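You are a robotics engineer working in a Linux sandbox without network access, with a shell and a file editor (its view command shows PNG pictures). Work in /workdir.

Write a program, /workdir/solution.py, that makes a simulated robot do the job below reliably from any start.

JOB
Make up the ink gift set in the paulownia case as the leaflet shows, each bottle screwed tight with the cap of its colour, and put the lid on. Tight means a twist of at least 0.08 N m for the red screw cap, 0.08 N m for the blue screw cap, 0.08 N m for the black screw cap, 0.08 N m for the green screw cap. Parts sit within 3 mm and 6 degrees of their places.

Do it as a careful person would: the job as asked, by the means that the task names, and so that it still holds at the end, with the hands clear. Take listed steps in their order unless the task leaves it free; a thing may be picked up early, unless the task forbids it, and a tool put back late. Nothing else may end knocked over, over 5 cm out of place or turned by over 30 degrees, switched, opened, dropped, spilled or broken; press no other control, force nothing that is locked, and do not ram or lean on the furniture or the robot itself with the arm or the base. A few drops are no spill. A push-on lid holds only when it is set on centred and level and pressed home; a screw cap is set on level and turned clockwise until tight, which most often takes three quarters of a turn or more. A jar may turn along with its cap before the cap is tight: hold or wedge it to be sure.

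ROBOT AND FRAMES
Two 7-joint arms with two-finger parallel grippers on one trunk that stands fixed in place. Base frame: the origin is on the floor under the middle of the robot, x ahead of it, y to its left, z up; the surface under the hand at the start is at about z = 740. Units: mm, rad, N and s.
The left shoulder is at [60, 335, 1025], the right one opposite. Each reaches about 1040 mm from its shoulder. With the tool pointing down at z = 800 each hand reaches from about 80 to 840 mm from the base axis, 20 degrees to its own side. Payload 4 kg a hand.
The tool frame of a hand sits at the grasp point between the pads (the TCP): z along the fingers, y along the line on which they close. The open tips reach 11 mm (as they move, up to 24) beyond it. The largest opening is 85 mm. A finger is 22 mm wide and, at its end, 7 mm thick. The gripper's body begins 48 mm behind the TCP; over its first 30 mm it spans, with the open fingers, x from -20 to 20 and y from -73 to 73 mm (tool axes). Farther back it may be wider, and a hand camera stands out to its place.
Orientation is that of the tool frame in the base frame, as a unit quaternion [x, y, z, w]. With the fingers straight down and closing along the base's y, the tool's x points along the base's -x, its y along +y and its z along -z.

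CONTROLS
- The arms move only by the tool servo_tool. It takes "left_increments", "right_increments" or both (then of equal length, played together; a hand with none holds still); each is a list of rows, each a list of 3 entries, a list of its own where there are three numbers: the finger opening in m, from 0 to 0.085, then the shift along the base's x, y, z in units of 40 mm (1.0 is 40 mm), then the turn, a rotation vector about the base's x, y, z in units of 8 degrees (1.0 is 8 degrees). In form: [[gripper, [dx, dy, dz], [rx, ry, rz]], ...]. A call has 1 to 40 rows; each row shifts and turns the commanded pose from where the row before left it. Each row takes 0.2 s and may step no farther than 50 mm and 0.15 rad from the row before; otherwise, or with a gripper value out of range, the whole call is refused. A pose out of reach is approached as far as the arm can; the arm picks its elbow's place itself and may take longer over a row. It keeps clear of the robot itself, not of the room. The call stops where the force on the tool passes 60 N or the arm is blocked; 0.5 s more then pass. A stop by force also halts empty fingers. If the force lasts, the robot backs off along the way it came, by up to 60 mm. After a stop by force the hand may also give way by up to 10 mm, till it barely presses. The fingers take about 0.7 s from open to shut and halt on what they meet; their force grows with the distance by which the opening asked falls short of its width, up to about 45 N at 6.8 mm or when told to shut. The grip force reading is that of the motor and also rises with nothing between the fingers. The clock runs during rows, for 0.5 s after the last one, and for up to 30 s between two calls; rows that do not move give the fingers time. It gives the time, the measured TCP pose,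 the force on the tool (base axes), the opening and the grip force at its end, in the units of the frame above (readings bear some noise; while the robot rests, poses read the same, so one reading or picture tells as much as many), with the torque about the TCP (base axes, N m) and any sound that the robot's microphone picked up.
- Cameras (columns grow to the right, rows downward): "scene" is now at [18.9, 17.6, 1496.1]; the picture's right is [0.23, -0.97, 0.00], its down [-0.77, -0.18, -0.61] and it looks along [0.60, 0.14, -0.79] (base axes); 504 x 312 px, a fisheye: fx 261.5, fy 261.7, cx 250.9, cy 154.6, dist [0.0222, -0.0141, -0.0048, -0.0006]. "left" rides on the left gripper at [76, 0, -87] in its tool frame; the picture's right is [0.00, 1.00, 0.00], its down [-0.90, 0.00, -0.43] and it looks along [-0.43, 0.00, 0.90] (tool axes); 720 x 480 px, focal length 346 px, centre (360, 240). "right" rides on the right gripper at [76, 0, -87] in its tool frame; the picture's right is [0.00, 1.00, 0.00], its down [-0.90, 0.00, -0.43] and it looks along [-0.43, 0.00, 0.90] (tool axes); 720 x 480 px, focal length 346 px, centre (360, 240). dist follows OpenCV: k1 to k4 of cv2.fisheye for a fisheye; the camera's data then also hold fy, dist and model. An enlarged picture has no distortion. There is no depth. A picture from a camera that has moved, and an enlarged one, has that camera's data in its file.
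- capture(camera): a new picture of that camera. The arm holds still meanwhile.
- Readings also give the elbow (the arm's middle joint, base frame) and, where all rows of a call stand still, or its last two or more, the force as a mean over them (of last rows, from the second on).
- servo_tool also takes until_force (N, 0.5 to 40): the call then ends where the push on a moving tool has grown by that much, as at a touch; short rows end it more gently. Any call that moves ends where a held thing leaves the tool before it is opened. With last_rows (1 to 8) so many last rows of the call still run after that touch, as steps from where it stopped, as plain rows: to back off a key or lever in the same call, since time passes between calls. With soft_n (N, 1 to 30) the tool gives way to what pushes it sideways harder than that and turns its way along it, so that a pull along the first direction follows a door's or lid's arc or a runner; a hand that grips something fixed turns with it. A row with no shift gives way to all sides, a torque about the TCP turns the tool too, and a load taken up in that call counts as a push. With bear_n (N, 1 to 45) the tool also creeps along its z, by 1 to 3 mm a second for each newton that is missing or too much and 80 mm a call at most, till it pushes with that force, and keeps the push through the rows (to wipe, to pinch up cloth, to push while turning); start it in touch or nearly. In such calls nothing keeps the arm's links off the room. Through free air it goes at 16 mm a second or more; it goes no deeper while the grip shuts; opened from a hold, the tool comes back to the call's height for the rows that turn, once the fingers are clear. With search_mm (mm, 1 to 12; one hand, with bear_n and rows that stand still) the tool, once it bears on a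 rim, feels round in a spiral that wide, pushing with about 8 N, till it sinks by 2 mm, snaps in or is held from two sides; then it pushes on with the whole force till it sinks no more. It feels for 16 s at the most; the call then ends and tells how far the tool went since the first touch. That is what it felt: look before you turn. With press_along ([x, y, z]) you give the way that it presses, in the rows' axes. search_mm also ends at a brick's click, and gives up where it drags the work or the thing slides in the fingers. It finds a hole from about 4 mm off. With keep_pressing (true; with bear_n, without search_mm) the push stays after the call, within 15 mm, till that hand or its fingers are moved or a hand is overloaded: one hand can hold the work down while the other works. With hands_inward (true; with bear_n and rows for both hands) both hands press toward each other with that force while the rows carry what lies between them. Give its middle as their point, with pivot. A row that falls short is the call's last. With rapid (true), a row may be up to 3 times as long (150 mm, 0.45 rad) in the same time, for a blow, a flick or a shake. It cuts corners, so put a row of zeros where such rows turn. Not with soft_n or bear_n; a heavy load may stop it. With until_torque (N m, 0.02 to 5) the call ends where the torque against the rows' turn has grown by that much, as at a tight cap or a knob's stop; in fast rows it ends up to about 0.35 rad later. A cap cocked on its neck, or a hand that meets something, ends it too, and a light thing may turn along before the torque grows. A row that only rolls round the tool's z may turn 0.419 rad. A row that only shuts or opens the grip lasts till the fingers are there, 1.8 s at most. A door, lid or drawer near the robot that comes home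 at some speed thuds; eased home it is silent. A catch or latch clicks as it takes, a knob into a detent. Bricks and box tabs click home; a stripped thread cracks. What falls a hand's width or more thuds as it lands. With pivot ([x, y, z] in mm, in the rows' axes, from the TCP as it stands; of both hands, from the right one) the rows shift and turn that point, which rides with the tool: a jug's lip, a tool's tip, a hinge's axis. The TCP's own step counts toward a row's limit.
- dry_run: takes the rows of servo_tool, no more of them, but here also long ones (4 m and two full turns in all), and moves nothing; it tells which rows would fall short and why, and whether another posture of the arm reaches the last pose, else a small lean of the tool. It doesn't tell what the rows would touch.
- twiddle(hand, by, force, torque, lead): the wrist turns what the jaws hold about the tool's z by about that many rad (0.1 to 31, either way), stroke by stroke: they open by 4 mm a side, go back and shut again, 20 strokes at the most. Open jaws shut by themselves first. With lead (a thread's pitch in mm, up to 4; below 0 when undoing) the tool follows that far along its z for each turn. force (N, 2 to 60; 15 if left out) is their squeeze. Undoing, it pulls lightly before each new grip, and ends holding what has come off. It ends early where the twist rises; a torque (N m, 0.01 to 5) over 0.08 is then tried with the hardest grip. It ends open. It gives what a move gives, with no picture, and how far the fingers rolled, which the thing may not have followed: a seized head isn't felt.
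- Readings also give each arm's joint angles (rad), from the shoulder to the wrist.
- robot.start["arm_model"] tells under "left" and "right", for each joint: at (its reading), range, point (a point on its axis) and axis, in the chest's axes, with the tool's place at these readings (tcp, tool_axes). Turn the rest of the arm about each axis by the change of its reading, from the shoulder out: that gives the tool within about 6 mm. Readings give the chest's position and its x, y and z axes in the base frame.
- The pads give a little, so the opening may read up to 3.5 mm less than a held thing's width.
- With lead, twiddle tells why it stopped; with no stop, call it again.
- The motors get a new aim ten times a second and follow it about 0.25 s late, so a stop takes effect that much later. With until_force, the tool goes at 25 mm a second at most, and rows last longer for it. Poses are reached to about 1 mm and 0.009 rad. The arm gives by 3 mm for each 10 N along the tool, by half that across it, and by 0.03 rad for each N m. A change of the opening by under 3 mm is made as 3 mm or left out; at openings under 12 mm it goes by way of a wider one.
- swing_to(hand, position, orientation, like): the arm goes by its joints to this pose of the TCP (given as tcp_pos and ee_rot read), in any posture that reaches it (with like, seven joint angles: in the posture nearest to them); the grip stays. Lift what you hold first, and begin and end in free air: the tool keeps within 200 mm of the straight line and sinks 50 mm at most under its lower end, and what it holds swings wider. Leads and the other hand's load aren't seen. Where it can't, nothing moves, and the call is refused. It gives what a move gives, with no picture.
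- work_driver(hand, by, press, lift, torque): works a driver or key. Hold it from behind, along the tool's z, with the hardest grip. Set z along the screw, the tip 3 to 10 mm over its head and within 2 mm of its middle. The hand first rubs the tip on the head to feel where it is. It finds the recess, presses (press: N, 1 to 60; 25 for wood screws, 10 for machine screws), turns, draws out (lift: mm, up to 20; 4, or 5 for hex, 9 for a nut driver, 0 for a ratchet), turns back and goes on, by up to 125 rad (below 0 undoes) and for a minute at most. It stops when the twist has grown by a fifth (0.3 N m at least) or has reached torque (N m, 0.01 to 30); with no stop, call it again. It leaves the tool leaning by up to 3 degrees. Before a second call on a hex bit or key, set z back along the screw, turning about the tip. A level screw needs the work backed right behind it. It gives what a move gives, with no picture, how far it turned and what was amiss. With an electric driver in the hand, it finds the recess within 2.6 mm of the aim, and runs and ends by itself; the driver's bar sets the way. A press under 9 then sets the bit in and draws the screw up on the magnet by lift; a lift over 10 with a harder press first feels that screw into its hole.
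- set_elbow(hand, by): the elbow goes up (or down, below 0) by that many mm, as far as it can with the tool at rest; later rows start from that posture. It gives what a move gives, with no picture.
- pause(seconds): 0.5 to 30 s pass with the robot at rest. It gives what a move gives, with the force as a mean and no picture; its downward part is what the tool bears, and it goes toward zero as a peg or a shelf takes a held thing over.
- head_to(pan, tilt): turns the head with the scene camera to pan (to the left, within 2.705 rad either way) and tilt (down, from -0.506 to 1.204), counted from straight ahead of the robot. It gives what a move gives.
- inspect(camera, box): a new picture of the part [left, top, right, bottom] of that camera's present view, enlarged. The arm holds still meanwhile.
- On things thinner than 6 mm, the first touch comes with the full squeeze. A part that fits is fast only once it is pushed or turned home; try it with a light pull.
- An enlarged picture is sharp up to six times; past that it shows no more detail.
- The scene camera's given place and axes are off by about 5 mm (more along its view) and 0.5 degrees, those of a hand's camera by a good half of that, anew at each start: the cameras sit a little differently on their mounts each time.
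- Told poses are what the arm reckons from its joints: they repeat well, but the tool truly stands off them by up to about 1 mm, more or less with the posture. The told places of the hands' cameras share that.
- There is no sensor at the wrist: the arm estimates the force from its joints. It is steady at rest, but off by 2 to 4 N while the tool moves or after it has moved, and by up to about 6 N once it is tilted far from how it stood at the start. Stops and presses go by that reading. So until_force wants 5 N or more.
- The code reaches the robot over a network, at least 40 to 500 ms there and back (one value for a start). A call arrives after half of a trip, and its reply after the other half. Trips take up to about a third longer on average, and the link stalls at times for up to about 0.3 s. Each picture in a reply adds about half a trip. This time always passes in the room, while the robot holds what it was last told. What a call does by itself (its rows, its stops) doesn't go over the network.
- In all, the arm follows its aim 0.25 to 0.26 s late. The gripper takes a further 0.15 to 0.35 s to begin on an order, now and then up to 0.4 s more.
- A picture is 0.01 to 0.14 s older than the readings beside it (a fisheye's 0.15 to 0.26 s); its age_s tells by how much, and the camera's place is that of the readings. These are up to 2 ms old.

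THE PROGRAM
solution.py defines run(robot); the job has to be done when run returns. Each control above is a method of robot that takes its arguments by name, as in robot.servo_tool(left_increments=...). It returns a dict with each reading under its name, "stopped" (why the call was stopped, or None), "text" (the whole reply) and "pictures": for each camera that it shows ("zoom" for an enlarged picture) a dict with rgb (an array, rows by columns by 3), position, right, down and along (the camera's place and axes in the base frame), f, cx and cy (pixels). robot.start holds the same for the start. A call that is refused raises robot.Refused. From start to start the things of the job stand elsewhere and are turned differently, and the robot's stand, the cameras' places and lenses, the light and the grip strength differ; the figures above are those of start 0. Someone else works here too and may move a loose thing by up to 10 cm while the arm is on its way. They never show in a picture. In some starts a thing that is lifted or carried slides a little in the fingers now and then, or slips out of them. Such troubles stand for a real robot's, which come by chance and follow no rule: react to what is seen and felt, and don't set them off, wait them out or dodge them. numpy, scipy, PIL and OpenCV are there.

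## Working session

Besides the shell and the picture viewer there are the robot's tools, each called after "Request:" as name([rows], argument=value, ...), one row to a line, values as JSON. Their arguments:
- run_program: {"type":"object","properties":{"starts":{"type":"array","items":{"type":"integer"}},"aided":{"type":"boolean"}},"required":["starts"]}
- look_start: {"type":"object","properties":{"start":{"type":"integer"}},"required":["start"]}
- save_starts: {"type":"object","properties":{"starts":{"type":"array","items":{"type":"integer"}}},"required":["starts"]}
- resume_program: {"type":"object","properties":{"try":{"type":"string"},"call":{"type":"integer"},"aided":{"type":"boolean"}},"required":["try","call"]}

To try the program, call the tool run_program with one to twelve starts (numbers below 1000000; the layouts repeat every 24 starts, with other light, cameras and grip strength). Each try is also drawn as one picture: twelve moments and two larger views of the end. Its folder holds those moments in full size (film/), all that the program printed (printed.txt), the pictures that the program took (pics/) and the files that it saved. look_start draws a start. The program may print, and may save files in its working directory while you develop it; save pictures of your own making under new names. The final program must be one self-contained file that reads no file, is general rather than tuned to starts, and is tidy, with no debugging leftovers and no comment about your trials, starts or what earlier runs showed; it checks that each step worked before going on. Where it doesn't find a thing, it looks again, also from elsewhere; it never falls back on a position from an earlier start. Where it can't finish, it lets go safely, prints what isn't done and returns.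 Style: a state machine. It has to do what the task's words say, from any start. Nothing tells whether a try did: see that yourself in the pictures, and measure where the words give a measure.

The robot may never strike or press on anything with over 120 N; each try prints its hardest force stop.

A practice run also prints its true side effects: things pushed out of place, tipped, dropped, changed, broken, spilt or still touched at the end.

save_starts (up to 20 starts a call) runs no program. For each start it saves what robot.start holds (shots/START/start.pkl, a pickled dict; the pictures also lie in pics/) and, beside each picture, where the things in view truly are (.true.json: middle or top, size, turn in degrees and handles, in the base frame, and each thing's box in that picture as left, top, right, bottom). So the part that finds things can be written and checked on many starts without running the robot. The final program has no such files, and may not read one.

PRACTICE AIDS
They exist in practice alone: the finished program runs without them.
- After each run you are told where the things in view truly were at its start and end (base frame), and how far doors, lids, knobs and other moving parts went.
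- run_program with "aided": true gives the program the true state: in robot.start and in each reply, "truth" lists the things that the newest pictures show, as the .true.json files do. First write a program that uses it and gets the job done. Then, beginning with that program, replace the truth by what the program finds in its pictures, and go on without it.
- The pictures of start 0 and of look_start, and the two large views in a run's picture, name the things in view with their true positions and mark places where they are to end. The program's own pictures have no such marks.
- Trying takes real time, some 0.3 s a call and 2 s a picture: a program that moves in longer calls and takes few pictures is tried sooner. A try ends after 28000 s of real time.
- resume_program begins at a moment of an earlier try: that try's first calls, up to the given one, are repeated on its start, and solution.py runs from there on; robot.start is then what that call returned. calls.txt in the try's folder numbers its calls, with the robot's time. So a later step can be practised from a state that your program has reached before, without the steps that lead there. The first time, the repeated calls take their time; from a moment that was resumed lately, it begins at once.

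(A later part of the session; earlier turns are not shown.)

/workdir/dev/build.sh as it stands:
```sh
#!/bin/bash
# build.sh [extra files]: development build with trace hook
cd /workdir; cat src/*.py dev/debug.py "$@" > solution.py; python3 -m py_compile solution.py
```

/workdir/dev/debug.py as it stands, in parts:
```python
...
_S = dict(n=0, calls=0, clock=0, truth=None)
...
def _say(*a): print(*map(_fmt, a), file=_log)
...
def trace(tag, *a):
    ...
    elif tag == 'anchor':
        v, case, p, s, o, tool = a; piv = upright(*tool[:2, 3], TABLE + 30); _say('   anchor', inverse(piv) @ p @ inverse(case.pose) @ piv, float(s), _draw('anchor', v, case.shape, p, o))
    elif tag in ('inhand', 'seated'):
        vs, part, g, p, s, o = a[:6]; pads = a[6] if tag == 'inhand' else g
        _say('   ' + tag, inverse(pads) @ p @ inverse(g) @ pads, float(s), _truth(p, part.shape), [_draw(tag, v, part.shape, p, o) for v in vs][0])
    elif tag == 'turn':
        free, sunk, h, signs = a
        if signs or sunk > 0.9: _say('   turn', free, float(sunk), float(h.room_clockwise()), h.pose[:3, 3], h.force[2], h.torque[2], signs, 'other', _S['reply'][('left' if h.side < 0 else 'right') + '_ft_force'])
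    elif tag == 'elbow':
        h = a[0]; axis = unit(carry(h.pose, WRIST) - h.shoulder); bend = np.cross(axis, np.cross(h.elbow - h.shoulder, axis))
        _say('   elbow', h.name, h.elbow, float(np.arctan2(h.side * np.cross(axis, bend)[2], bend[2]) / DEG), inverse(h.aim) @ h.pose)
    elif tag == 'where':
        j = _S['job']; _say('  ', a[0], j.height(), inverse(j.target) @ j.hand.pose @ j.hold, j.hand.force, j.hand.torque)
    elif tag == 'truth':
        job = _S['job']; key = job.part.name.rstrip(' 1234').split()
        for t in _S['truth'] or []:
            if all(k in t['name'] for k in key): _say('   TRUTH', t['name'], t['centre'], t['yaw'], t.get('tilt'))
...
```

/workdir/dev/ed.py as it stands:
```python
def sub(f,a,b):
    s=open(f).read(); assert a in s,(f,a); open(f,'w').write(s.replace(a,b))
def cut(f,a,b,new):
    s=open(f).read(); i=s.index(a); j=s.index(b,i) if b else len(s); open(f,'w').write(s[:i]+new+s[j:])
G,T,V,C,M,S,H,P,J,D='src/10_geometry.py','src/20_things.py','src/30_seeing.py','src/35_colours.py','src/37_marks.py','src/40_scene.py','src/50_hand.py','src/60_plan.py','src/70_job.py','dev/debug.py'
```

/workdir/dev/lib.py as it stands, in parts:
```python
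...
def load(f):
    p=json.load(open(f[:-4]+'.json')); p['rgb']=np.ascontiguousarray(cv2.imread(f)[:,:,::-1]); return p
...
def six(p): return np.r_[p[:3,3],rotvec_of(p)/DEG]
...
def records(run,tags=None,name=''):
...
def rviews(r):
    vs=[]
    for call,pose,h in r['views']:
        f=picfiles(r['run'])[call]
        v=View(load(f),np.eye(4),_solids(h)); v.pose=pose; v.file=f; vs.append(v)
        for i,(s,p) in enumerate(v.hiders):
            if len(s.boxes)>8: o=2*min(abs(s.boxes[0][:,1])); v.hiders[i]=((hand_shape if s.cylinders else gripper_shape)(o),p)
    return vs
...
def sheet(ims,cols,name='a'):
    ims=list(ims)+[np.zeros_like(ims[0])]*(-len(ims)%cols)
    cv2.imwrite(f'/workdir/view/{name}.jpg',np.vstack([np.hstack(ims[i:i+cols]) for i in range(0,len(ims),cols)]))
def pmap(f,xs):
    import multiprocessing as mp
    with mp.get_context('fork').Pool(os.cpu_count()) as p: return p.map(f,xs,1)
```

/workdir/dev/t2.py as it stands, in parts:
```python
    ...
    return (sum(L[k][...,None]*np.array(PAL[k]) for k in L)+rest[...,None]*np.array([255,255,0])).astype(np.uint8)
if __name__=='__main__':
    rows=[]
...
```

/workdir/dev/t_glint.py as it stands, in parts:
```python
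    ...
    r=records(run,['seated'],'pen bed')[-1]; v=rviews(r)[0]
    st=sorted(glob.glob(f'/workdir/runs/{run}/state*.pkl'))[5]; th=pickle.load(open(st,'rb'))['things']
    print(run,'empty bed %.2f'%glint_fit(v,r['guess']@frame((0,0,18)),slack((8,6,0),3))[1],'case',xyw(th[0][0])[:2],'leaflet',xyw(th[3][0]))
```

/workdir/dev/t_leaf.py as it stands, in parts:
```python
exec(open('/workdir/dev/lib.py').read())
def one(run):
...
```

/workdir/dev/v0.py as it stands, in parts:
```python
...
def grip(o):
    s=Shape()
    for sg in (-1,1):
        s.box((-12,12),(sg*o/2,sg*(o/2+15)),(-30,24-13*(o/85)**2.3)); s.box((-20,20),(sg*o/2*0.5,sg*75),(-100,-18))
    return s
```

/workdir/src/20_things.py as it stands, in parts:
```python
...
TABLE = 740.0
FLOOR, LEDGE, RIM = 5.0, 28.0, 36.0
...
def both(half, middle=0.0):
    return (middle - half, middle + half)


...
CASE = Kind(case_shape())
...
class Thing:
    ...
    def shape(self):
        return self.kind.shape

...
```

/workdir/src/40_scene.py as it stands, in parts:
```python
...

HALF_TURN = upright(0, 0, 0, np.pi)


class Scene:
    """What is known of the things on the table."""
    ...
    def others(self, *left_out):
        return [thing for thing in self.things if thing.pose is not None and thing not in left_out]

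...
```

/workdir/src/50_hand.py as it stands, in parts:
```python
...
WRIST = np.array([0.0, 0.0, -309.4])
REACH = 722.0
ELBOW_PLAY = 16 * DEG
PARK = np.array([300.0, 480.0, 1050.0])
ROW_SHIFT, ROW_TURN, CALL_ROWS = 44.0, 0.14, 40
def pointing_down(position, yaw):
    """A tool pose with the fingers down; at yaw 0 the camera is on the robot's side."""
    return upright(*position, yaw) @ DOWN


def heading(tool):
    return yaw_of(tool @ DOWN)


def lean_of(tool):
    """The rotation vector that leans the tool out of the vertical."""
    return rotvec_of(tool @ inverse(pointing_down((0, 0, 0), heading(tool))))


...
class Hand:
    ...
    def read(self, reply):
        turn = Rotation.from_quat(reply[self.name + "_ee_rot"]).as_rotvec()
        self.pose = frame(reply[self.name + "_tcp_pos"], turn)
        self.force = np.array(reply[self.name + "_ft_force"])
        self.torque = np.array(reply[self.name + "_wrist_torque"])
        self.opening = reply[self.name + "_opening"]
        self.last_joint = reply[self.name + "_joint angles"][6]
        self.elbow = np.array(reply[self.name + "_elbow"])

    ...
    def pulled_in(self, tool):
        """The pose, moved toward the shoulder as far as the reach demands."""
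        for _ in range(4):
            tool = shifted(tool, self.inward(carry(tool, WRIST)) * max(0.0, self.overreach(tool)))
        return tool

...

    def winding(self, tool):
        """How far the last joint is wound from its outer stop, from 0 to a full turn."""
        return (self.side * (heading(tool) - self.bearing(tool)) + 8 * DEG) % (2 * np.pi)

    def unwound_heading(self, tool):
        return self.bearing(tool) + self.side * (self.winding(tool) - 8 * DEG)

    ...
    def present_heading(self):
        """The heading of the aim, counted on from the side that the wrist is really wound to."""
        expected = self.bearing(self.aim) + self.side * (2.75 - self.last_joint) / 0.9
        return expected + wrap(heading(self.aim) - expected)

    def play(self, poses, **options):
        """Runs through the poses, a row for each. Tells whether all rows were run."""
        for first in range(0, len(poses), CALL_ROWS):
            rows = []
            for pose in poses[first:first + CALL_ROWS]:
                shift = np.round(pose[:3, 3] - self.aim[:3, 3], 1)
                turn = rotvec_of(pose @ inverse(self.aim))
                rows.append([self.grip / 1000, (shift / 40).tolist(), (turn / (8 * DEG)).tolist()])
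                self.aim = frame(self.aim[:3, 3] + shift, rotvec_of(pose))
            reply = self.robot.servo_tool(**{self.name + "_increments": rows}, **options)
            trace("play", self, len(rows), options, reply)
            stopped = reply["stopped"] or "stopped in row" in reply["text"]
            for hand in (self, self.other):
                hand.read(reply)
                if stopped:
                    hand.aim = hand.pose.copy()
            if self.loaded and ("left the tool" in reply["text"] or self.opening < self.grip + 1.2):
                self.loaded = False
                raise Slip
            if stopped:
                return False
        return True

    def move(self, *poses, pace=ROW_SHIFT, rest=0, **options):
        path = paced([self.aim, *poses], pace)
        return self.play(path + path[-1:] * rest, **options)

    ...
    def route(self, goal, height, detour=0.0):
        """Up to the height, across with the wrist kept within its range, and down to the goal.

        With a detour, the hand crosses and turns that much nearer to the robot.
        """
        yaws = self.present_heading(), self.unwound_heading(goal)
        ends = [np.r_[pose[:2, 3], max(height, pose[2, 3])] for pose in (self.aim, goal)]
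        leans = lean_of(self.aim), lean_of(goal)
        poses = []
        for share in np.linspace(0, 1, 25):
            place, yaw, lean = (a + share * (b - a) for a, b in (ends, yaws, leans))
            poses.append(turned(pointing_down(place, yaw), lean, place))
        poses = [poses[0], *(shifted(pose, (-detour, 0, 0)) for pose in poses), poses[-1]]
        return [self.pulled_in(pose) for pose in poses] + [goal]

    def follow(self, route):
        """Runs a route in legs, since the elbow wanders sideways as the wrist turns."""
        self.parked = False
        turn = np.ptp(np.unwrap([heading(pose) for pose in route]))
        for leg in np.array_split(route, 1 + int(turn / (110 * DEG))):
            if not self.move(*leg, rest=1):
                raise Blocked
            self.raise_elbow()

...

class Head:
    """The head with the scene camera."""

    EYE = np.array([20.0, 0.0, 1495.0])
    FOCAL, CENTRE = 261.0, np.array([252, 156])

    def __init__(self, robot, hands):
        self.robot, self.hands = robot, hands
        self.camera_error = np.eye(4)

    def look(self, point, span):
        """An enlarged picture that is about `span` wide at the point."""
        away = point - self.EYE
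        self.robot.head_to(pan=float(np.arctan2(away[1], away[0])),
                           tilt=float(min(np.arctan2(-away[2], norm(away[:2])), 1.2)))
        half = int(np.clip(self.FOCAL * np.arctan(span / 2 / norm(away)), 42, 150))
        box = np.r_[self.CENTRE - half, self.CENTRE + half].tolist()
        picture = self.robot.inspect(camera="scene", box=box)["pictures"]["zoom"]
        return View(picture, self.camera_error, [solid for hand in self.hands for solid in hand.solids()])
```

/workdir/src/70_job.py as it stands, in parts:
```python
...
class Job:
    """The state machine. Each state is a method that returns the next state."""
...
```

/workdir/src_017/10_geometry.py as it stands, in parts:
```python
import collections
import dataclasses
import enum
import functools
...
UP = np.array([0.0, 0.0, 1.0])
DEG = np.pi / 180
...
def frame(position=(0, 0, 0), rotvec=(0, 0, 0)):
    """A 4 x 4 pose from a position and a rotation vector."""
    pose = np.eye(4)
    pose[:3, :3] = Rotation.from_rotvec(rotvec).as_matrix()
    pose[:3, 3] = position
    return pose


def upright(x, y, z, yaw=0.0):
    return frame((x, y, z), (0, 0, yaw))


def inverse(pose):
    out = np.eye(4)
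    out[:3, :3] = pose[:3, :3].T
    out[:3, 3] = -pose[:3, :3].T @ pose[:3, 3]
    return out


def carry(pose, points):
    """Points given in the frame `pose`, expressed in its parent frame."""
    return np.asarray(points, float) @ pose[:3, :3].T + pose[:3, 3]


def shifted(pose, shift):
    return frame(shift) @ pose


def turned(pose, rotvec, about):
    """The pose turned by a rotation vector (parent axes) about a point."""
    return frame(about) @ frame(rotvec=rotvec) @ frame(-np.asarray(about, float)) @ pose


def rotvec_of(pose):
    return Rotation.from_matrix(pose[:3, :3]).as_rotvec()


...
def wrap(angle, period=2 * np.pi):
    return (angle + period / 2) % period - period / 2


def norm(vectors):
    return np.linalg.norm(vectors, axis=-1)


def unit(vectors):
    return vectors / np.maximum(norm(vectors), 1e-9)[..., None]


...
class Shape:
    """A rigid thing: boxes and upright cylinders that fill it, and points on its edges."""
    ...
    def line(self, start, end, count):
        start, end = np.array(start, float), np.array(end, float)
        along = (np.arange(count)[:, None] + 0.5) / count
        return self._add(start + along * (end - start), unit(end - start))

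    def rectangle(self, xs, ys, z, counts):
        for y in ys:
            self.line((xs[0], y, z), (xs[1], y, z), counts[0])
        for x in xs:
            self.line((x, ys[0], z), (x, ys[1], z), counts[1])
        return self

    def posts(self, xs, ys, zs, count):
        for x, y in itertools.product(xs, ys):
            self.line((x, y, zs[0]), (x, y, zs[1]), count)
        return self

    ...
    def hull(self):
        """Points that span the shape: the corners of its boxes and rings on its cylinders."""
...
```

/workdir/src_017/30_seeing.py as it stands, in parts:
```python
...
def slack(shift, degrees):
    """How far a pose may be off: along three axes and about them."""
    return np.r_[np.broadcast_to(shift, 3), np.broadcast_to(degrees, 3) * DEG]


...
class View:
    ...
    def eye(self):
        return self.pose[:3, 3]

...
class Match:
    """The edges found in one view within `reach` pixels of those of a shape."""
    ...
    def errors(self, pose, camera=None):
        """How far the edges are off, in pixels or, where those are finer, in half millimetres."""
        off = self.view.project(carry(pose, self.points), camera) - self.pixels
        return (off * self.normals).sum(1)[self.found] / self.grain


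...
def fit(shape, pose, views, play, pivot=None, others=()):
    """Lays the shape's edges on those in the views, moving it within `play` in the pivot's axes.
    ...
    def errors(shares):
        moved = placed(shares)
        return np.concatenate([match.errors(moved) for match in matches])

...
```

```bash
cd /workdir && cat > dev/topview.py <<'E'
exec(open('/workdir/dev/lib.py').read())
def state_of(run,name='CHOOSE'):
    for f in sorted(glob.glob(f'/workdir/runs/{run}/state*.pkl'),key=lambda f:int(f.split('state')[-1][:-4])):
        st=pickle.load(open(f,'rb'))
        if st['state']==name: return st
def scene_of(run):
    st=state_of(run); sc=Scene()
    for t,(p,k) in zip(sc.things,st['things']): t.pose=p
    return sc
K=0.42
def px(p): return np.c_[(720-p[:,1])*K,(1000-p[:,0])*K].astype(np.int32)
def top(sc):
    im=np.full((int(850*K),int(1420*K),3),235,np.uint8)
    for x in range(200,1001,100): cv2.line(im,tuple(px(np.array([[x,720]]))[0]),tuple(px(np.array([[x,-700]]))[0]),(210,210,210))
    for y in range(-700,701,100): cv2.line(im,tuple(px(np.array([[150,y]]))[0]),tuple(px(np.array([[1000,y]]))[0]),(210,210,210))
    for t in sc.others():
        c=dict(red=(0,0,220),blue=(220,0,0),black=(0,0,0),green=(0,160,0),case=(0,170,220),lid=(120,190,190),leaflet=(150,150,150)).get(t.name.split()[0],(30,80,130))
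        cv2.polylines(im,[cv2.convexHull(px(carry(t.pose,t.shape.hull())))],True,c,2)
    return im
if __name__=='__main__':
    ims=[]
    for r in sorted(glob.glob('/workdir/runs/019*')):
        r=os.path.basename(r); im=top(scene_of(r)); cv2.putText(im,r,(5,15),0,.5,(0,0,0)); ims.append(im)
    sheet(ims,3)
E
python3 dev/topview.py
```

```text
Traceback (most recent call last):
  File "/workdir/dev/topview.py", line 23, in <module>
    r=os.path.basename(r); im=top(scene_of(r)); cv2.putText(im,r,(5,15),0,.5,(0,0,0)); ims.append(im)
                                  ~~~~~~~~^^^
  File "/workdir/dev/topview.py", line 8, in scene_of
    for t,(p,k) in zip(sc.things,st['things']): t.pose=p
                                 ~~^^^^^^^^^^
TypeError: 'NoneType' object is not subscriptable
```

View /workdir/view/a.jpg

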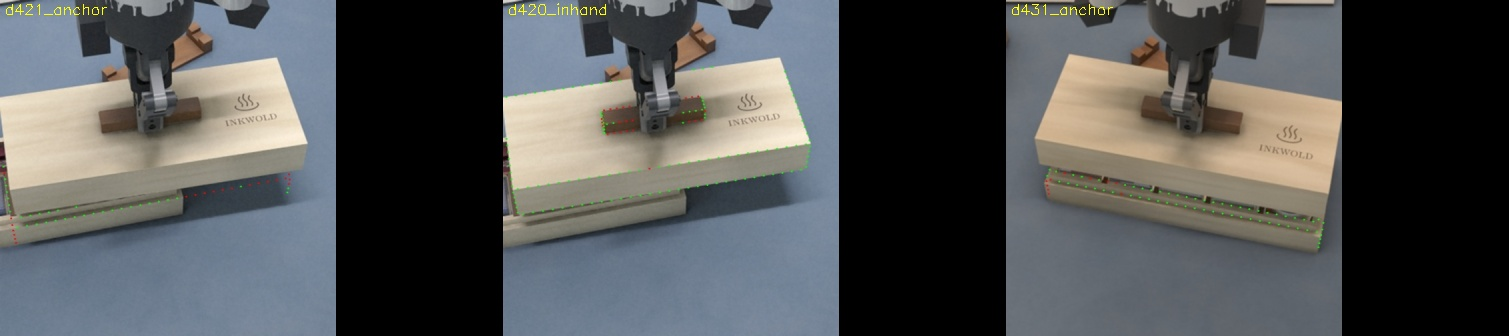

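```bash
cd /workdir && sed -i "s/name='CHOOSE'/name='FIND'/" dev/topview.py && python3 dev/topview.py && cp view/a.jpg view/layouts.jpg
```

```text
(no output)
```

View /workdir/view/layouts.jpg

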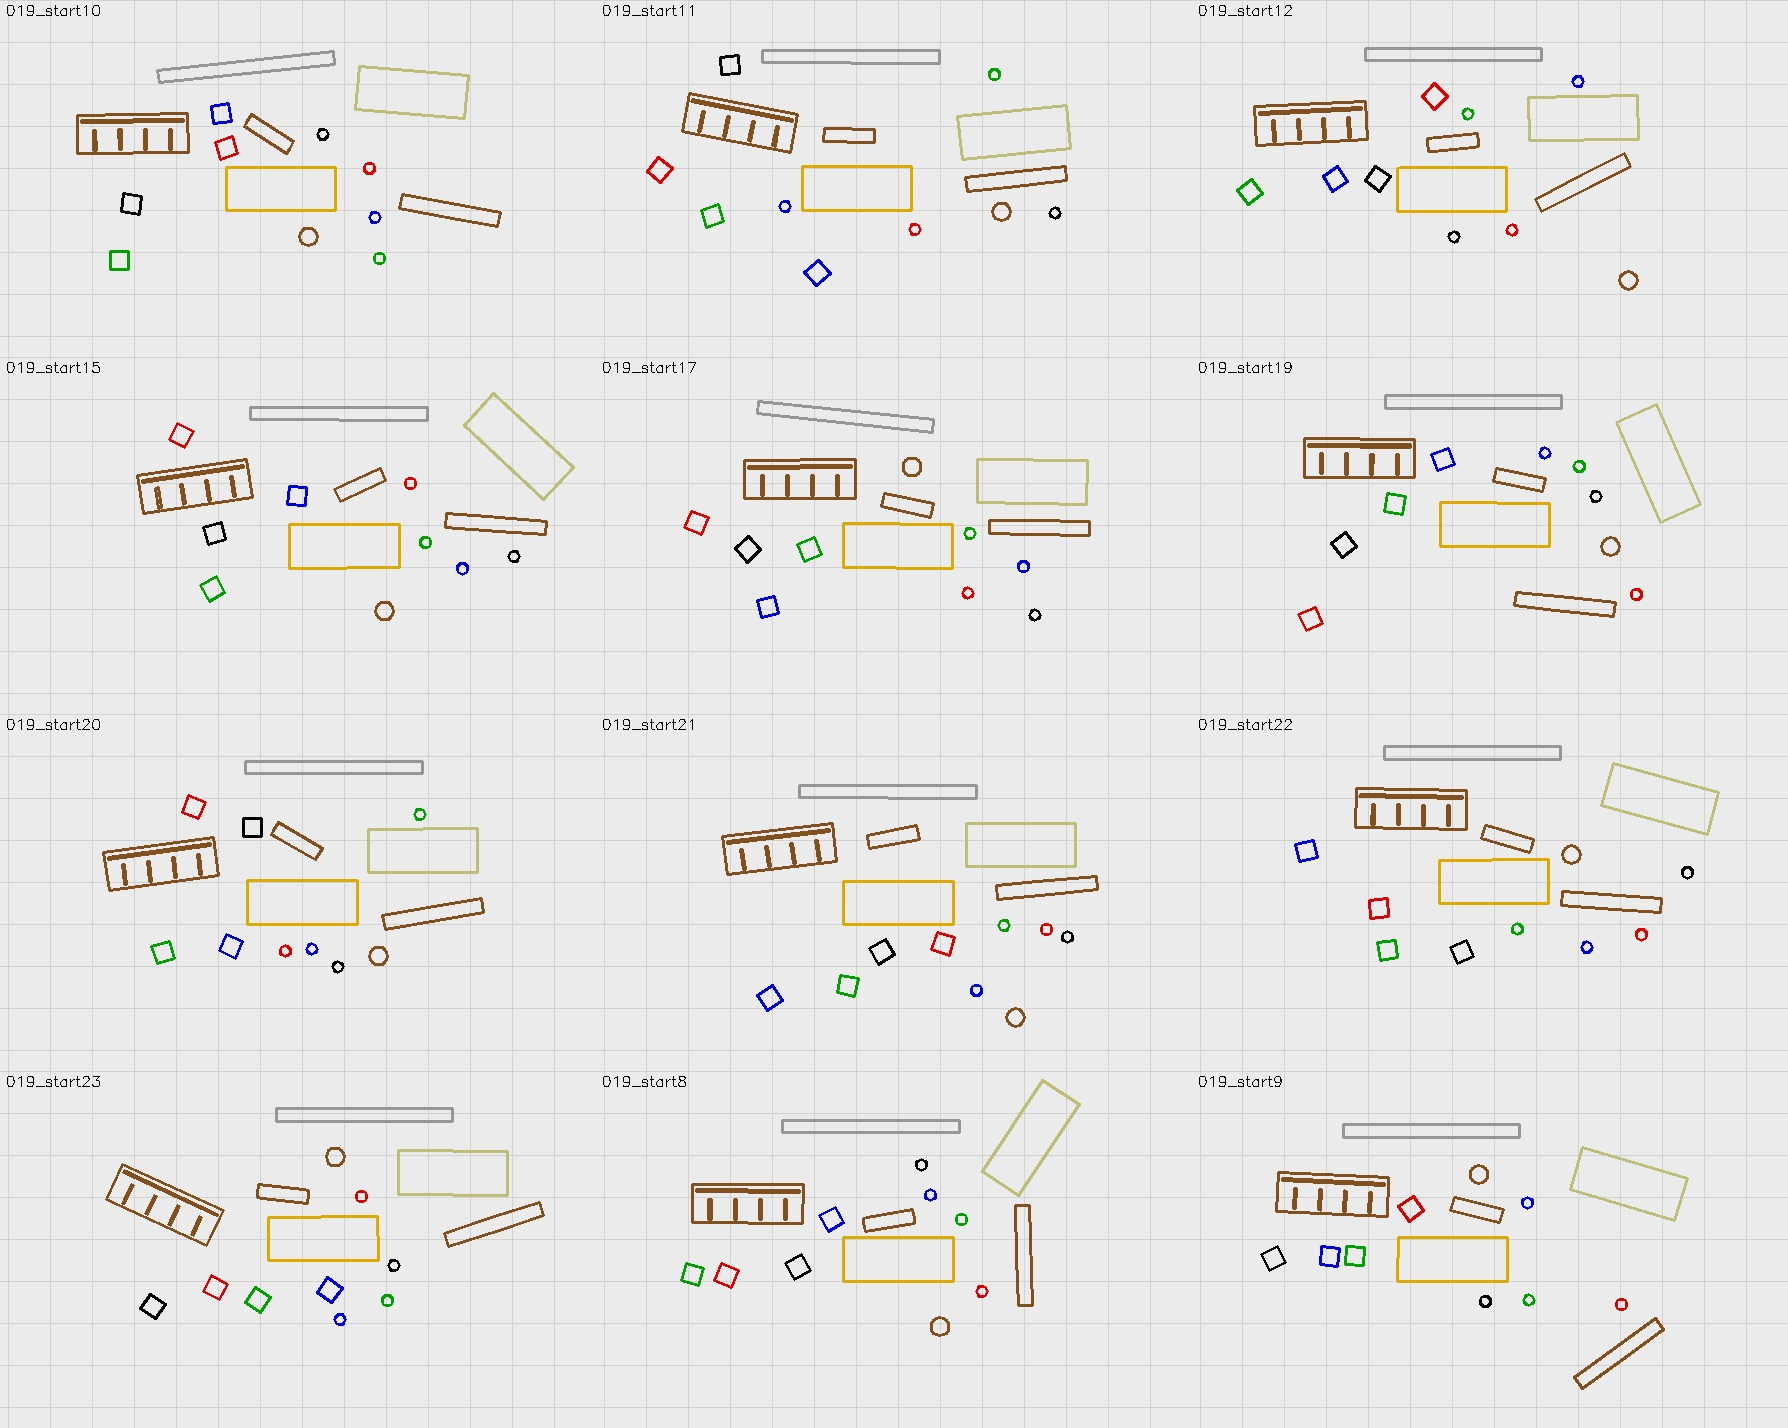

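```bash
cd /workdir && cat > dev/x_swing.py <<'E'
def planar(hand, tool):
    away = carry(tool, WRIST) - hand.shoulder
    span, upper, fore = min(norm(away), 734), 420.8, 314.4
    j4 = np.arccos((span**2 - upper**2 - fore**2) / (2*upper*fore))
    j2 = np.arctan2(norm(away[:2]), away[2]) - np.arctan2(fore*np.sin(j4), upper + fore*np.cos(j4))
    az = np.arctan2(away[1], away[0])
    rel = Rotation.from_euler('ZY', [az, j2+j4]).inv() * Rotation.from_matrix((tool @ HALF_TURN)[:3,:3])
    a, b, c = rel.as_euler('ZYZ')
    return np.array([-hand.side*az, j2, 0, j4, hand.side*a, b, hand.side*c])
def _run(robot):
    job = Job(robot)
    for hand in job.hands:
        _say(hand.name, np.array(robot.start[hand.name+'_joint angles']))
        s = hand.side
        goals = [pointing_down((330, 480*s, 1000), s*1.2), pointing_down((550, 50*s, 900), np.pi), pointing_down((550, 50*s, 900), 0),
                 pointing_down((550, 50*s, 900), -s*0.9), turned(pointing_down((450, 150*s, 900), np.pi), (0.6,0,0), (450,150*s,900)), pointing_down((550, 50*s, 830), np.pi), pointing_down((550, 50*s, 830), np.pi)]
        for g in goals + goals[:1]:
            t = _S['clock']; like = planar(hand, g)
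            try:
                r = robot.swing_to(hand=hand.name, position=g[:3,3].tolist(), orientation=Rotation.from_matrix(g[:3,:3]).as_quat().tolist(), like=like.tolist())
            except robot.Refused as e:
                _say('REFUSED', e); continue
            hand.read(r); hand.aim = g
            _say(float(r['clock']-t), like, np.array(r[hand.name+'_joint angles']), inverse(g) @ hand.pose); trace('text', r)
            hand.play([hand.aim]*2); _say('   after still rows', inverse(g) @ hand.pose)
        # drift by servo, then reset in place
        g = pointing_down((550, 50*s, 900), np.pi)
        for goal in (g, pointing_down((550, 50*s, 900), 0), pointing_down((550, 50*s, 900), -s*0.9), goals[0]):
            hand.last_joint = _S['reply'][hand.name+'_joint angles'][6]
            t = _S['clock']; hand.move(*hand.route(goal, 900), rest=1)
            _say('servo', float(_S['clock']-t), np.array(_S['reply'][hand.name+'_joint angles']), inverse(goal) @ hand.pose)
            t = _S['clock']; like = planar(hand, goal)
            r = robot.swing_to(hand=hand.name, position=goal[:3,3].tolist(), orientation=Rotation.from_matrix(goal[:3,:3]).as_quat().tolist(), like=like.tolist())
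            hand.read(r); hand.aim = goal
            _say('  reset', float(r['clock']-t), like, np.array(r[hand.name+'_joint angles']), inverse(goal) @ hand.pose); trace('text', r)
E
dev/build.sh dev/x_swing.py
```

```text
(no output)
```

Request:
run_program(starts=[9], aided=true)

```text
start 9: the program ran to its end; ended at 230 s after 49 calls; force stops 0; side effects: none; picture: runs/020_start9/film.png
truly, at the start (base frame, mm): long divider middle [735.0, 384.0, 763.0], turned -92.0 degrees; short divider middle [695.0, 476.0, 763.0], turned -2.0 degrees; short divider middle [693.0, 416.0, 763.0], turned -2.0 degrees; short divider middle [690.0, 356.0, 763.0], turned -2.0 degrees; short divider middle [688.0, 296.0, 763.0], turned -2.0 degrees; square red ink bottle middle [670.0, 199.0, 765.0], turned 38.0 degrees; square blue ink bottle middle [560.0, 394.0, 765.0], turned -8.0 degrees; square black ink bottle middle [554.0, 528.0, 765.0], turned -62.0 degrees; square green ink bottle middle [560.0, 333.0, 765.0], turned -2.0 degrees; porcelain rinse cup middle [754.0, 38.0, 764.0], turned -35.0 degrees; flocked pen bed middle [326.0, -296.0, 752.0], turned 127.0 degrees; gift glass pen middle [667.0, 33.0, 757.0], turned -105.0 degrees; paulownia case lid middle [732.0, -317.0, 766.0], turned -107.0 degrees; red screw cap middle [444.0, -301.0, 748.0], turned 46.0 degrees; blue screw cap middle [686.0, -78.0, 748.0], turned -30.0 degrees; black screw cap middle [453.0, 21.0, 748.0], turned -157.0 degrees
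truly, at the end (base frame, mm): long divider middle [735.0, 384.0, 763.0], turned -92.0 degrees; short divider middle [695.0, 476.0, 763.0], turned -2.0 degrees; short divider middle [693.0, 416.0, 763.0], turned -2.0 degrees; short divider middle [690.0, 356.0, 763.0], turned -2.0 degrees; short divider middle [688.0, 296.0, 763.0], turned -2.0 degrees; square red ink bottle middle [670.0, 199.0, 765.0], turned 38.0 degrees; square blue ink bottle middle [560.0, 394.0, 765.0], turned -8.0 degrees; square black ink bottle middle [554.0, 528.0, 765.0], turned -62.0 degrees; square green ink bottle middle [560.0, 333.0, 765.0], turned -2.0 degrees; porcelain rinse cup middle [754.0, 38.0, 764.0], turned -35.0 degrees; flocked pen bed middle [326.0, -296.0, 752.0], turned 127.0 degrees; gift glass pen middle [667.0, 33.0, 757.0], turned -105.0 degrees; paulownia case lid middle [732.0, -317.0, 766.0], turned -107.0 degrees; red screw cap middle [444.0, -301.0, 748.0], turned 46.0 degrees; blue screw cap middle [686.0, -78.0, 748.0], turned -30.0 degrees; black screw cap middle [453.0, 21.0, 748.0], turned -157.0 degrees
```

```bash
cd /workdir && cut -c1-230 runs/020_start9/log.txt
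```

```text
left [-0.54 0.43 -1.02 1.50 0.37 1.42 2.64]
3.60 [-0.49 0.05 0.00 1.96 0.00 1.12 2.43] [-0.58 0.06 -0.07 1.95 0.00 1.13 2.45] [-0.28 0.11 0.30 0.09 0.06 -0.06]
   
   after still rows [-0.17 -0.15 0.40 -0.06 0.09 0.10]
9.70 [0.53 0.73 0.00 1.27 0.00 1.15 -0.53] [0.52 0.72 0.01 1.28 -0.01 1.14 -0.51] [-0.30 0.00 -0.20 -0.11 0.11 0.23]
   
   after still rows [-0.30 -0.20 -0.20 -0.11 0.11 0.23]
10.20 [0.53 0.73 0.00 1.27 0.00 1.15 2.61] [0.51 0.72 -0.01 1.28 0.01 1.14 2.62] [0.10 -0.50 0.10 0.11 0.00 0.11]
   
   after still rows [0.10 -0.50 0.10 0.11 0.00 0.11]
16.60 [0.53 0.73 0.00 1.27 0.00 1.15 -2.77] [0.55 0.72 0.06 1.28 -0.04 1.14 -2.73] [-0.45 -0.23 0.20 -0.21 0.10 0.28]
   
   after still rows [-0.45 -0.23 0.10 -0.26 -0.00 0.28]
REFUSED it found no way there; nothing moved
8.20 [0.53 0.81 0.00 1.35 -0.00 0.98 -0.53] [0.51 0.81 -0.02 1.36 0.02 0.98 -0.53] [-0.80 0.00 0.40 0.11 0.00 -0.23]
   
   after still rows [-0.70 0.00 0.20 0.11 0.00 -0.34]
1.30 [0.53 0.81 0.00 1.35 -0.00 0.98 -0.53] [0.51 0.81 -0.02 1.36 0.02 0.98 -0.53] [-0.80 0.10 0.20 0.11 0.00 -0.34]
   
   after still rows [-0.80 0.10 0.20 0.11 0.00 -0.34]
9.70 [-0.49 0.05 0.00 1.96 0.00 1.12 2.43] [-0.50 0.06 0.01 1.96 -0.00 1.12 2.45] [-0.15 0.17 -0.10 0.09 0.06 -0.31]
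   
   after still rows [-0.13 -0.06 0.00 0.09 0.06 -0.31]
servo 4.50 [0.77 0.75 0.47 1.29 -0.34 1.18 -0.27] [-0.20 0.20 0.10 0.23 0.11 0.34]
  reset 2.50 [0.53 0.73 0.00 1.27 0.00 1.15 -0.53] [0.52 0.73 -0.00 1.27 0.01 1.15 -0.52] [0.20 0.50 -0.20 0.34 -0.11 -0.00]
   
servo 6.20 [0.15 0.85 -0.76 1.26 0.58 1.25 2.23] [0.50 0.30 0.30 0.00 0.00 0.00]
  reset 3.10 [0.53 0.73 0.00 1.27 0.00 1.15 2.61] [0.53 0.72 0.01 1.28 -0.01 1.14 2.63] [0.60 -0.20 0.10 -0.11 0.00 0.11]
   
servo 10.40 [0.99 0.87 0.96 1.30 -0.70 1.32 -2.27] [0.19 -0.23 -0.50 -0.26 -0.00 -0.13]
  reset 3.60 [0.53 0.73 0.00 1.27 0.00 1.15 -2.77] [0.54 0.72 0.04 1.28 -0.03 1.15 -2.74] [-0.09 0.44 -0.80 -0.00 -0.00 -0.23]
   
servo 7.60 [-1.19 0.10 -0.74 1.94 0.08 1.13 2.36] [0.02 0.32 0.30 -0.03 -0.16 -0.15]
  reset 3.20 [-0.49 0.05 0.00 1.96 0.00 1.12 2.43] [-0.58 0.06 -0.08 1.96 0.01 1.12 2.44] [-0.15 0.17 0.10 -0.03 -0.16 -0.15]
   
right [0.64 0.29 -0.14 1.50 0.04 1.34 2.36]
4.10 [-0.49 0.05 0.00 1.96 -0.00 1.12 2.43] [-0.41 0.05 0.10 1.96 -0.01 1.12 2.47] [0.48 -0.67 0.20 -0.16 -0.03 0.06]
   
   after still rows [0.57 -0.10 0.20 -0.16 -0.03 -0.10]
9.80 [0.53 0.73 0.00 1.27 0.00 1.15 -0.53] [0.53 0.73 0.02 1.27 -0.02 1.15 -0.50] [0.50 -0.30 -0.10 0.11 -0.23 -0.23]
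   
   after still rows [0.40 -0.10 -0.10 0.11 -0.23 -0.23]
10.20 [0.53 0.73 0.00 1.27 -0.00 1.15 2.61] [0.52 0.72 0.00 1.28 -0.01 1.14 2.62] [0.30 0.40 0.00 -0.23 0.00 0.23]
   
   after still rows [0.30 0.40 -0.10 -0.23 0.00 0.23]
16.70 [0.53 0.73 0.00 1.27 -0.00 1.15 -2.77] [0.54 0.72 0.03 1.28 -0.02 1.14 -2.74] [0.14 0.02 -0.10 0.26 -0.00 -0.23]
   
   after still rows [0.08 -0.06 -0.10 0.26 -0.00 -0.23]
10.80 [0.03 0.47 0.00 1.99 -0.84 0.86 0.59] [-0.01 0.47 -0.03 1.98 -0.81 0.86 0.58] [0.10 -0.11 -0.17 -0.19 -0.19 0.18]
   
   after still rows [0.10 -0.20 -0.11 -0.19 -0.19 0.18]
4.40 [0.53 0.81 0.00 1.35 -0.00 0.98 -0.53] [0.52 0.81 0.01 1.35 -0.01 0.98 -0.51] [-0.10 -0.50 0.60 0.11 -0.23 -0.11]
   
   after still rows [-0.10 -0.40 0.30 0.11 -0.23 -0.11]
1.20 [0.53 0.81 0.00 1.35 -0.00 0.98 -0.53] [0.52 0.81 0.01 1.36 -0.01 0.98 -0.51] [-0.10 -0.30 0.40 0.11 -0.23 -0.11]
   
   after still rows [-0.10 -0.40 0.40 0.11 -0.23 -0.11]
9.80 [-0.49 0.05 0.00 1.96 -0.00 1.12 2.43] [-0.51 0.06 0.01 1.96 -0.00 1.13 2.46] [-0.47 -0.72 0.30 -0.12 0.22 0.06]
   
   after still rows [-0.45 -0.50 0.30 -0.12 0.22 -0.10]
servo 4.50 [0.77 0.75 0.47 1.29 -0.34 1.18 -0.28] [-0.40 -0.10 0.20 -0.11 0.00 -0.00]
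  reset 2.40 [0.53 0.73 0.00 1.27 0.00 1.15 -0.53] [0.52 0.73 0.00 1.27 -0.00 1.15 -0.52] [-0.10 0.10 -0.10 -0.11 -0.34 -0.00]
   
servo 6.30 [0.15 0.85 -0.75 1.26 0.57 1.24 2.23] [-0.10 0.20 0.00 -0.11 -0.11 0.00]
  reset 3.10 [0.53 0.73 0.00 1.27 -0.00 1.15 2.61] [0.52 0.72 0.01 1.27 -0.01 1.15 2.63] [0.20 0.30 0.00 -0.00 0.11 -0.34]
   
servo 10.30 [1.07 0.99 1.24 1.30 -0.92 1.46 -2.15] [-0.03 0.28 -0.30 -0.05 0.10 0.13]
  reset 4.30 [0.53 0.73 0.00 1.27 -0.00 1.15 -2.77] [0.52 0.72 0.02 1.27 -0.01 1.15 -2.75] [0.22 -0.05 -0.50 -0.10 -0.05 0.13]
   
servo 7.70 [-1.23 0.11 -0.78 1.93 0.08 1.13 2.36] [-0.08 -0.35 -0.20 0.13 0.19 -0.10]
  reset 3.30 [-0.49 0.05 0.00 1.96 -0.00 1.12 2.43] [-0.52 0.06 -0.01 1.95 -0.00 1.13 2.46] [-0.04 0.09 -0.50 -0.03 0.16 -0.10]
   
```

```bash
cd /workdir && cp -r src src_019
grep -h -E "out of reach|fell short|falls short" runs/019*/log.txt | cut -c1-420 | head -4; grep -h "slots" runs/019*/log.txt; grep -h -B1 -A3 SLIP runs/01[6-9]*/log.txt | cut -c1-330 | head -50
```

```text
   right hand out of reach, approached as far as the arm can: row 15 (row 15: joint 3, 7 at its end (1 is at the shoulder); short by 1.0 mm and 0.087 rad)
   right hand out of reach, approached as far as the arm can: row 1 (row 1: joint 3, 7 at its end (1 is at the shoulder); short by 3.0 mm and 0.122 rad)
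   right hand out of reach, approached as far as the arm can: row 1 (row 1: joint 3, 7 at its end (1 is at the shoulder); short by 3.0 mm and 0.105 rad)
   right hand out of reach, approached as far as the arm can: row 15 (row 15: joint 3, 7 at its end (1 is at the shoulder); short by 1.0 mm and 0.07 rad)
   slots 0.88 0.92 0.89 0.91 0.91
   slots 0.85 0.90 0.96 0.96 0.93
   slots 0.80 0.94 0.93 0.95 0.65
   slots 0.91 0.91 0.88 0.78 0.81
   slots 0.68 0.81 0.80 0.81 0.75
   slots 0.84 0.89 0.90 0.90 0.90
   slots 0.92 0.94 0.92 0.88 0.86
   slots 0.93 0.94 0.92 0.88 0.85
   slots 0.96 0.93 0.92 0.90 0.84
   slots 0.95 0.91 0.93 0.87 0.83
   slots
   slots
   slots
   slots
   slots
   slots
   slots
   slots
   slots 0.89 0.83 0.84 0.86 0.88
   slots 0.88 0.89 0.89 0.89 0.86
   slots 0.85 0.94 0.94 0.86 0.88
   slots
   slots
   slots
   slots
   slots
   slots
== RECOVER short divider 1 call 99 t 185
   SLIP [439.6 173.6 817.9 0.75 0.90 -84.3]
   TRUTH short divider [444.0, 244.0, 742.0] -108.00 90
   TRUTH short divider [691.0, 466.0, 763.0] 3.00 0
   TRUTH short divider [694.0, 406.0, 763.0] 3.00 0
--
== RECOVER pen bed call 269 t 457
   SLIP [596.4 -116.8 815.1 -0.27 -0.14 -91.3]
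   elbow right [301.0 -171.0 1330.9] -19.74 [0.60 0.19 0.30 0.08 0.08 0.16]
   elbow right [303.2 -175.9 1332.1] -18.20 [-0.30 -0.19 0.00 0.16 -0.00 0.16]
   TRUTH flocked pen bed [583.0, -189.0, 775.0] -103.00 12
--
== RECOVER blue bottle call 338 t 552
   SLIP [520.8 -39.3 814.9 -0.10 -0.05 -2.26]
   TRUTH square blue ink bottle [517.0, -75.0, 765.0] 168.00 0
== FIND blue bottle call 342 t 555
   locate blue bottle 0.41/0.87 [518.2 -74.5] 0.41/0.86 [518.3 -74.6] T:[1.21 0.47 -0.07] yaw -179.8 tilt 0
--
== RECOVER black bottle call 388 t 624
   SLIP [456.4 317.3 816.3 0.39 -0.03 162.1]
   TRUTH square black ink bottle [445.0, 345.0, 765.0] -121.00 0
== FIND black bottle call 392 t 627
   locate black bottle 0.49/0.68 [447.2 345.8] 0.49/0.61 [445.6 345.7] T:[2.19 0.77 0.09] yaw 178.9 tilt 0
--
== RECOVER green bottle call 437 t 693
   SLIP [470.1 82.4 816.0 0.34 0.42 158.1]
   TRUTH square green ink bottle [448.0, 102.0, 765.0] 148.00 0
== FIND green bottle call 441 t 696
   locate green bottle 0.45/0.63 [449.7 102.0] 0.45/0.59 [449.4 100.9] T:[1.66 -0.02 -0.07] yaw -93.0 tilt 0
```

```bash
cd /workdir && cat > dev/t_fk.py <<'E'
exec(open('/workdir/dev/lib.py').read())
def fk(j,side=1):
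    R=lambda ax,a: frame(rotvec=np.eye(3)[ax]*a)
    return frame((60,335*side,1025))@R(2,-side*j[0])@R(1,j[1])@R(2,side*j[2])@frame((0,0,420.8))@R(1,j[3])@R(2,side*j[4])@frame((0,0,314.4))@R(1,j[5])@R(2,side*j[6])@frame((0,0,309.4))@HALF_TURN
for a,b in [([0.77,0.75,0.47,1.29,-0.34,1.18,-0.27],[0.52,0.73,0,1.27,0.01,1.15,-0.52]),([0.15,0.85,-0.76,1.26,0.58,1.25,2.23],[0.53,0.72,0.01,1.28,-0.01,1.14,2.63]),([1.07,0.99,1.24,1.30,-0.92,1.46,-2.15],[0.52,0.72,0.02,1.27,-0.01,1.15,-2.75]),([-1.19,0.10,-0.74,1.94,0.08,1.13,2.36],[-0.58,0.06,-0.08,1.96,0.01,1.12,2.44])]:
    a,b=np.array(a),np.array(b); print(six(fk(a))[:3],six(fk(b))[:3],fk((a+b)/2)[:3,3]-(fk(a)+fk(b))[:3,3]/2, lean_of(fk((a+b)/2))/DEG)
E
python3 dev/t_fk.py
```

```text
[545.23  55.16 903.66] [550.77  57.26 898.36] [-3.52  2.75 -5.51] [0.94 1.08 0.  ]
[555.18  52.51 893.77] [547.63  51.89 901.13] [-12.92   2.82 -15.3 ] [2.   2.53 0.  ]
[538.57  54.99 910.38] [554.03  60.52 904.03] [-21.06  31.19 -37.71] [ 3.36  7.96 -0.  ]
[334.04 491.25 999.79] [329.83 485.49 999.17] [-0.34 -0.14 -1.83] [ 0.28  0.56 -0.  ]
```

```bash
cd /workdir && python3 - <<'E'
exec(open('dev/ed.py').read())
sub(G,"import collections\n","import collections\nimport contextlib\n")
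sub(H,"REACH = 722.0\nELBOW_PLAY = 16 * DEG\nPARK = np.array([300.0, 480.0, 1050.0])","UPPER_ARM, FOREARM, REACH = 420.8, 314.4, 722.0\nELBOW_PLAY = 0.35\nPARK = np.array([340.0, 480.0, 1040.0])")
sub(H,"""        self.last_joint = reply[self.name + "_joint angles"][6]\n""","""        self.joints = reply[self.name + "_joint angles"]\n""")
cut(H,"    def winding(self, tool):","    def play(self",'''    def posture(self, tool):
        """The joint angles that reach the pose with the elbow on top."""
        away, bearing = carry(tool, WRIST) - self.shoulder, self.bearing(tool)
        elbow = np.arccos(min(1.0, (away @ away - UPPER_ARM ** 2 - FOREARM ** 2) / (2 * UPPER_ARM * FOREARM)))
        lean = np.arccos(unit(away)[2]) - np.angle(UPPER_ARM + FOREARM * np.exp(1j * elbow))
        forearm = upright(0, 0, 0, bearing) @ frame(rotvec=(0, lean + elbow, 0))
        roll, bend, spin = Rotation.from_rotvec(rotvec_of(inverse(forearm) @ tool @ HALF_TURN)).as_euler("ZYZ")
        return np.array([-self.side * bearing, lean, 0, elbow, self.side * roll, bend, self.side * spin])

    def wound_heading(self, tool, last_joint):
        """The tool's heading, counted on from the side that the wrist is wound to."""
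        expected = self.bearing(tool) + self.side * (np.pi - last_joint)
        return expected + wrap(heading(tool) - expected)

    def wound_back(self, tool):
        """The heading from which the hand can turn clockwise the farthest, as seen from above."""
        return self.bearing(tool) + self.side * np.pi + STROKE / 2

    def room_clockwise(self):
        return self.wound_heading(self.aim, self.joints[6]) - self.wound_back(self.aim) + STROKE

    def take_in(self, reply):
        """Reads the reply to a move. Tells whether the move ran to its end."""
        stopped = reply["stopped"] or "stopped in row" in reply["text"]
        for hand in (self, self.other):
            hand.read(reply)
            if stopped:
                hand.aim = hand.pose.copy()
        if self.loaded and ("left the tool" in reply["text"] or self.opening < self.grip + 1.2):
            self.loaded = False
            raise Slip
        return not stopped

''')
sub(H,"ELBOW_PLAY = 0.35\n","ELBOW_PLAY = 0.35\nSTROKE = 346 * DEG\n")
cut(H,'''            stopped = reply["stopped"] or "stopped in row" in reply["text"]
            for hand''','    def move(self','''            if not self.take_in(reply):
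                return False
        return True

    def swing(self, goal, last_joint=None):
        """Goes to the goal by the joints, and ends with the elbow on top."""
        like = self.posture(goal)
        if last_joint is not None:
            like[6] = np.clip(last_joint + wrap(like[6] - last_joint), -STROKE / 2, STROKE / 2)
        reply = self.robot.swing_to(hand=self.name, position=goal[:3, 3].tolist(), like=like.tolist(),
                                    orientation=Rotation.from_rotvec(rotvec_of(goal)).as_quat().tolist())
        trace("swing", self, reply)
        self.aim, self.parked = goal, False
        if not self.take_in(reply):
            raise Blocked

''')
sub(H,"yaws = self.present_heading(), self.unwound_heading(goal)","yaws = self.wound_heading(self.aim, self.joints[6]), self.wound_heading(goal, self.posture(goal)[6])")
cut(H,"    def follow(self, route):","class Head",'''    def follow(self, route, pace=ROW_SHIFT):
        """Runs a route in legs. The elbow wanders as the wrist turns, and is brought back on top."""
        self.parked = False
        winding = np.ptp(np.unwrap([heading(pose) - self.bearing(pose) for pose in route]))
        for leg in np.array_split(route[:-1], 1 + int(winding / (95 * DEG))):
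            if not self.move(*leg, pace=pace):
                raise Blocked
            if abs(self.joints[2]) > ELBOW_PLAY:
                with contextlib.suppress(self.robot.Refused):
                    self.swing(self.pulled_in(shifted(self.aim, 50 * self.joints[2] ** 2 * UP)), self.joints[6])
        if not self.move(*route[-2:], pace=pace, rest=1):
            raise Blocked

    def park(self):
        if not self.parked:
            goal = pointing_down(PARK * (1, self.side, 1), self.side * 90 * DEG)
            self.follow(self.route(goal, TABLE + 150))
            self.parked = True


''')
cut(D,"    elif tag == 'elbow':","    elif tag == 'where':",'''    elif tag == 'swing':
        h, r = a; j = np.array(r[h.name + '_joint angles'])
        if abs(h.joints[2]) > 0.95 or abs(j[2]) > 0.3: _say('   swing', h.name, np.array(h.joints), j)
        if r['stopped'] or 'stopped' in r['text'] or 'short' in r['text']: trace('text', r)
''')
sub(S,'''HALF_TURN = upright(0, 0, 0, np.pi)


''','')
sub(G,'''def inverse(pose):''','''HALF_TURN = upright(0, 0, 0, np.pi)


def inverse(pose):''')
E
cat > dev/t_ends.py <<'E'
exec(open('/workdir/dev/lib.py').read())
ENDS=Shape().rectangle(both(130),both(52),LEDGE,(0,14)).posts(both(130),both(52),(0,LEDGE),8).rectangle(both(125),both(47),RIM,(0,14)); ENDS.boxes=CASE.shape.boxes
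BOT=Shape().rectangle(both(130),both(52),0,(30,14)); BOT.boxes=CASE.shape.boxes
def support(shape,pose,views,others):
    ms=[Match(v,shape,pose,2,others) for v in views]
    n=sum(len(m.points) for m in ms); return sum(np.exp(-m.errors(pose)**4).sum() for m in ms)/max(n,12),n
def one(run):
    out=[]; seen=collections.Counter()
    for r in records(run,['anchor']):
        v=rviews(r); head=v[0].eye[2]>1400
        if not head and r['views'][0][0]%3: continue
        s,n=support(ENDS,r['pose'],v,r['others']); b,nb=support(BOT,r['pose'],v,r['others'])
        p,_=fit(BOT,r['pose'],v,slack((0.01,0.01,2),0.01),others=r['others']) if nb else (r['pose'],0)
        wrong=max(support(ENDS,r['pose']@frame((d,0,0)),v,r['others'])[0] for d in (-98,-70,-49,-25,25,49,70,98))
        out.append((head,s,n,wrong,b,nb,p[2,3]-r['pose'][2,3]))
    out=np.array(out); h=out[out[:,0]==0]; l=out[out[:,0]==1]
    return '%s hand: ends %s n %d wrong %.2f bot %s dz %.1f | lid: %s'%(run,np.sort(h[:,1])[[0,1,len(h)//2]],h[:,2].min(),h[:,3].max(),np.median(h[:,4]).round(2),np.median(h[:,6]),str(l[:3,1:]).replace('\n',''))
print('\n'.join(pmap(one,[os.path.basename(r) for r in sorted(glob.glob('runs/019*'))])))
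E
export OMP_NUM_THREADS=1 OPENBLAS_NUM_THREADS=1; time python3 dev/t_ends.py
```

```text
019_start10 hand: ends [0.   0.4  0.91] n 0 wrong 0.72 bot 0.98 dz 0.0 | lid: [[ 0.66 21.    0.09  0.19 30.   -2.09] [ 0.95 22.    0.2   0.96 30.    0.17]]
019_start11 hand: ends [0.  0.  0.9] n 0 wrong 0.62 bot 1.0 dz 0.0 | lid: [[ 0.99 23.    0.15  0.98 30.    0.05] [ 0.86 18.    0.16  0.16 30.   -1.93] [ 0.67 16.    0.07  0.24 30.   -2.12]]
019_start12 hand: ends [0.   0.16 0.16] n 0 wrong 0.14 bot 0.49 dz 0.2 | lid: []
019_start15 hand: ends [0.   0.   0.95] n 0 wrong 0.67 bot 1.0 dz 0.0 | lid: [[ 0.37 27.    0.22  0.62 30.   -0.03] [ 0.22 22.    0.31  0.97 30.    0.12] [ 0.12 16.    0.43  0.98 30.    0.26]]
019_start17 hand: ends [0.   0.   0.84] n 0 wrong 0.64 bot 0.99 dz 0.0 | lid: [[ 0.93 23.    0.14  0.83 30.   -0.35] [ 0.94 19.    0.08  0.9  30.   -0.47]]
019_start19 hand: ends [0.   0.   0.88] n 0 wrong 0.64 bot 1.0 dz -0.0 | lid: [[ 0.95 24.    0.08  0.89 30.   -0.41] [ 0.99 20.    0.07  0.87 30.   -0.29]]
019_start20 hand: ends [0.   0.   0.88] n 0 wrong 0.70 bot 1.0 dz -0.0 | lid: [[ 0.96 23.    0.08  0.94 30.   -0.04] [ 1.   18.    0.    0.95 30.   -0.12]]
019_start21 hand: ends [0.   0.   0.87] n 0 wrong 0.70 bot 0.99 dz 0.0 | lid: [[ 0.94 22.    0.1   0.78 30.   -0.31] [ 0.99 18.    0.08  0.73 30.   -0.54]]
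019_start22 hand: ends [0.   0.84 0.84] n 0 wrong 0.30 bot 0.99 dz 0.0 | lid: []
019_start23 hand: ends [0.   0.   0.88] n 0 wrong 0.62 bot 0.9 dz 0.0 | lid: [[ 1.   24.    0.08  0.96 30.    0.01] [ 1.   19.    0.    0.96 30.    0.01]]
019_start8 hand: ends [0.   0.   0.91] n 0 wrong 0.66 bot 0.95 dz 0.0 | lid: [[ 0.99 22.    0.11  1.   30.    0.03] [ 1.   18.    0.16  1.   30.    0.02]]
019_start9 hand: ends [0.   0.   0.84] n 0 wrong 0.71 bot 0.95 dz 0.0 | lid: [[ 0.99 25.    0.17  0.98 30.   -0.24] [ 0.94 18.    0.08  0.68 30.   -0.46]]
real	0m15.785s
user	0m26.065s
sys	0m2.604s
```

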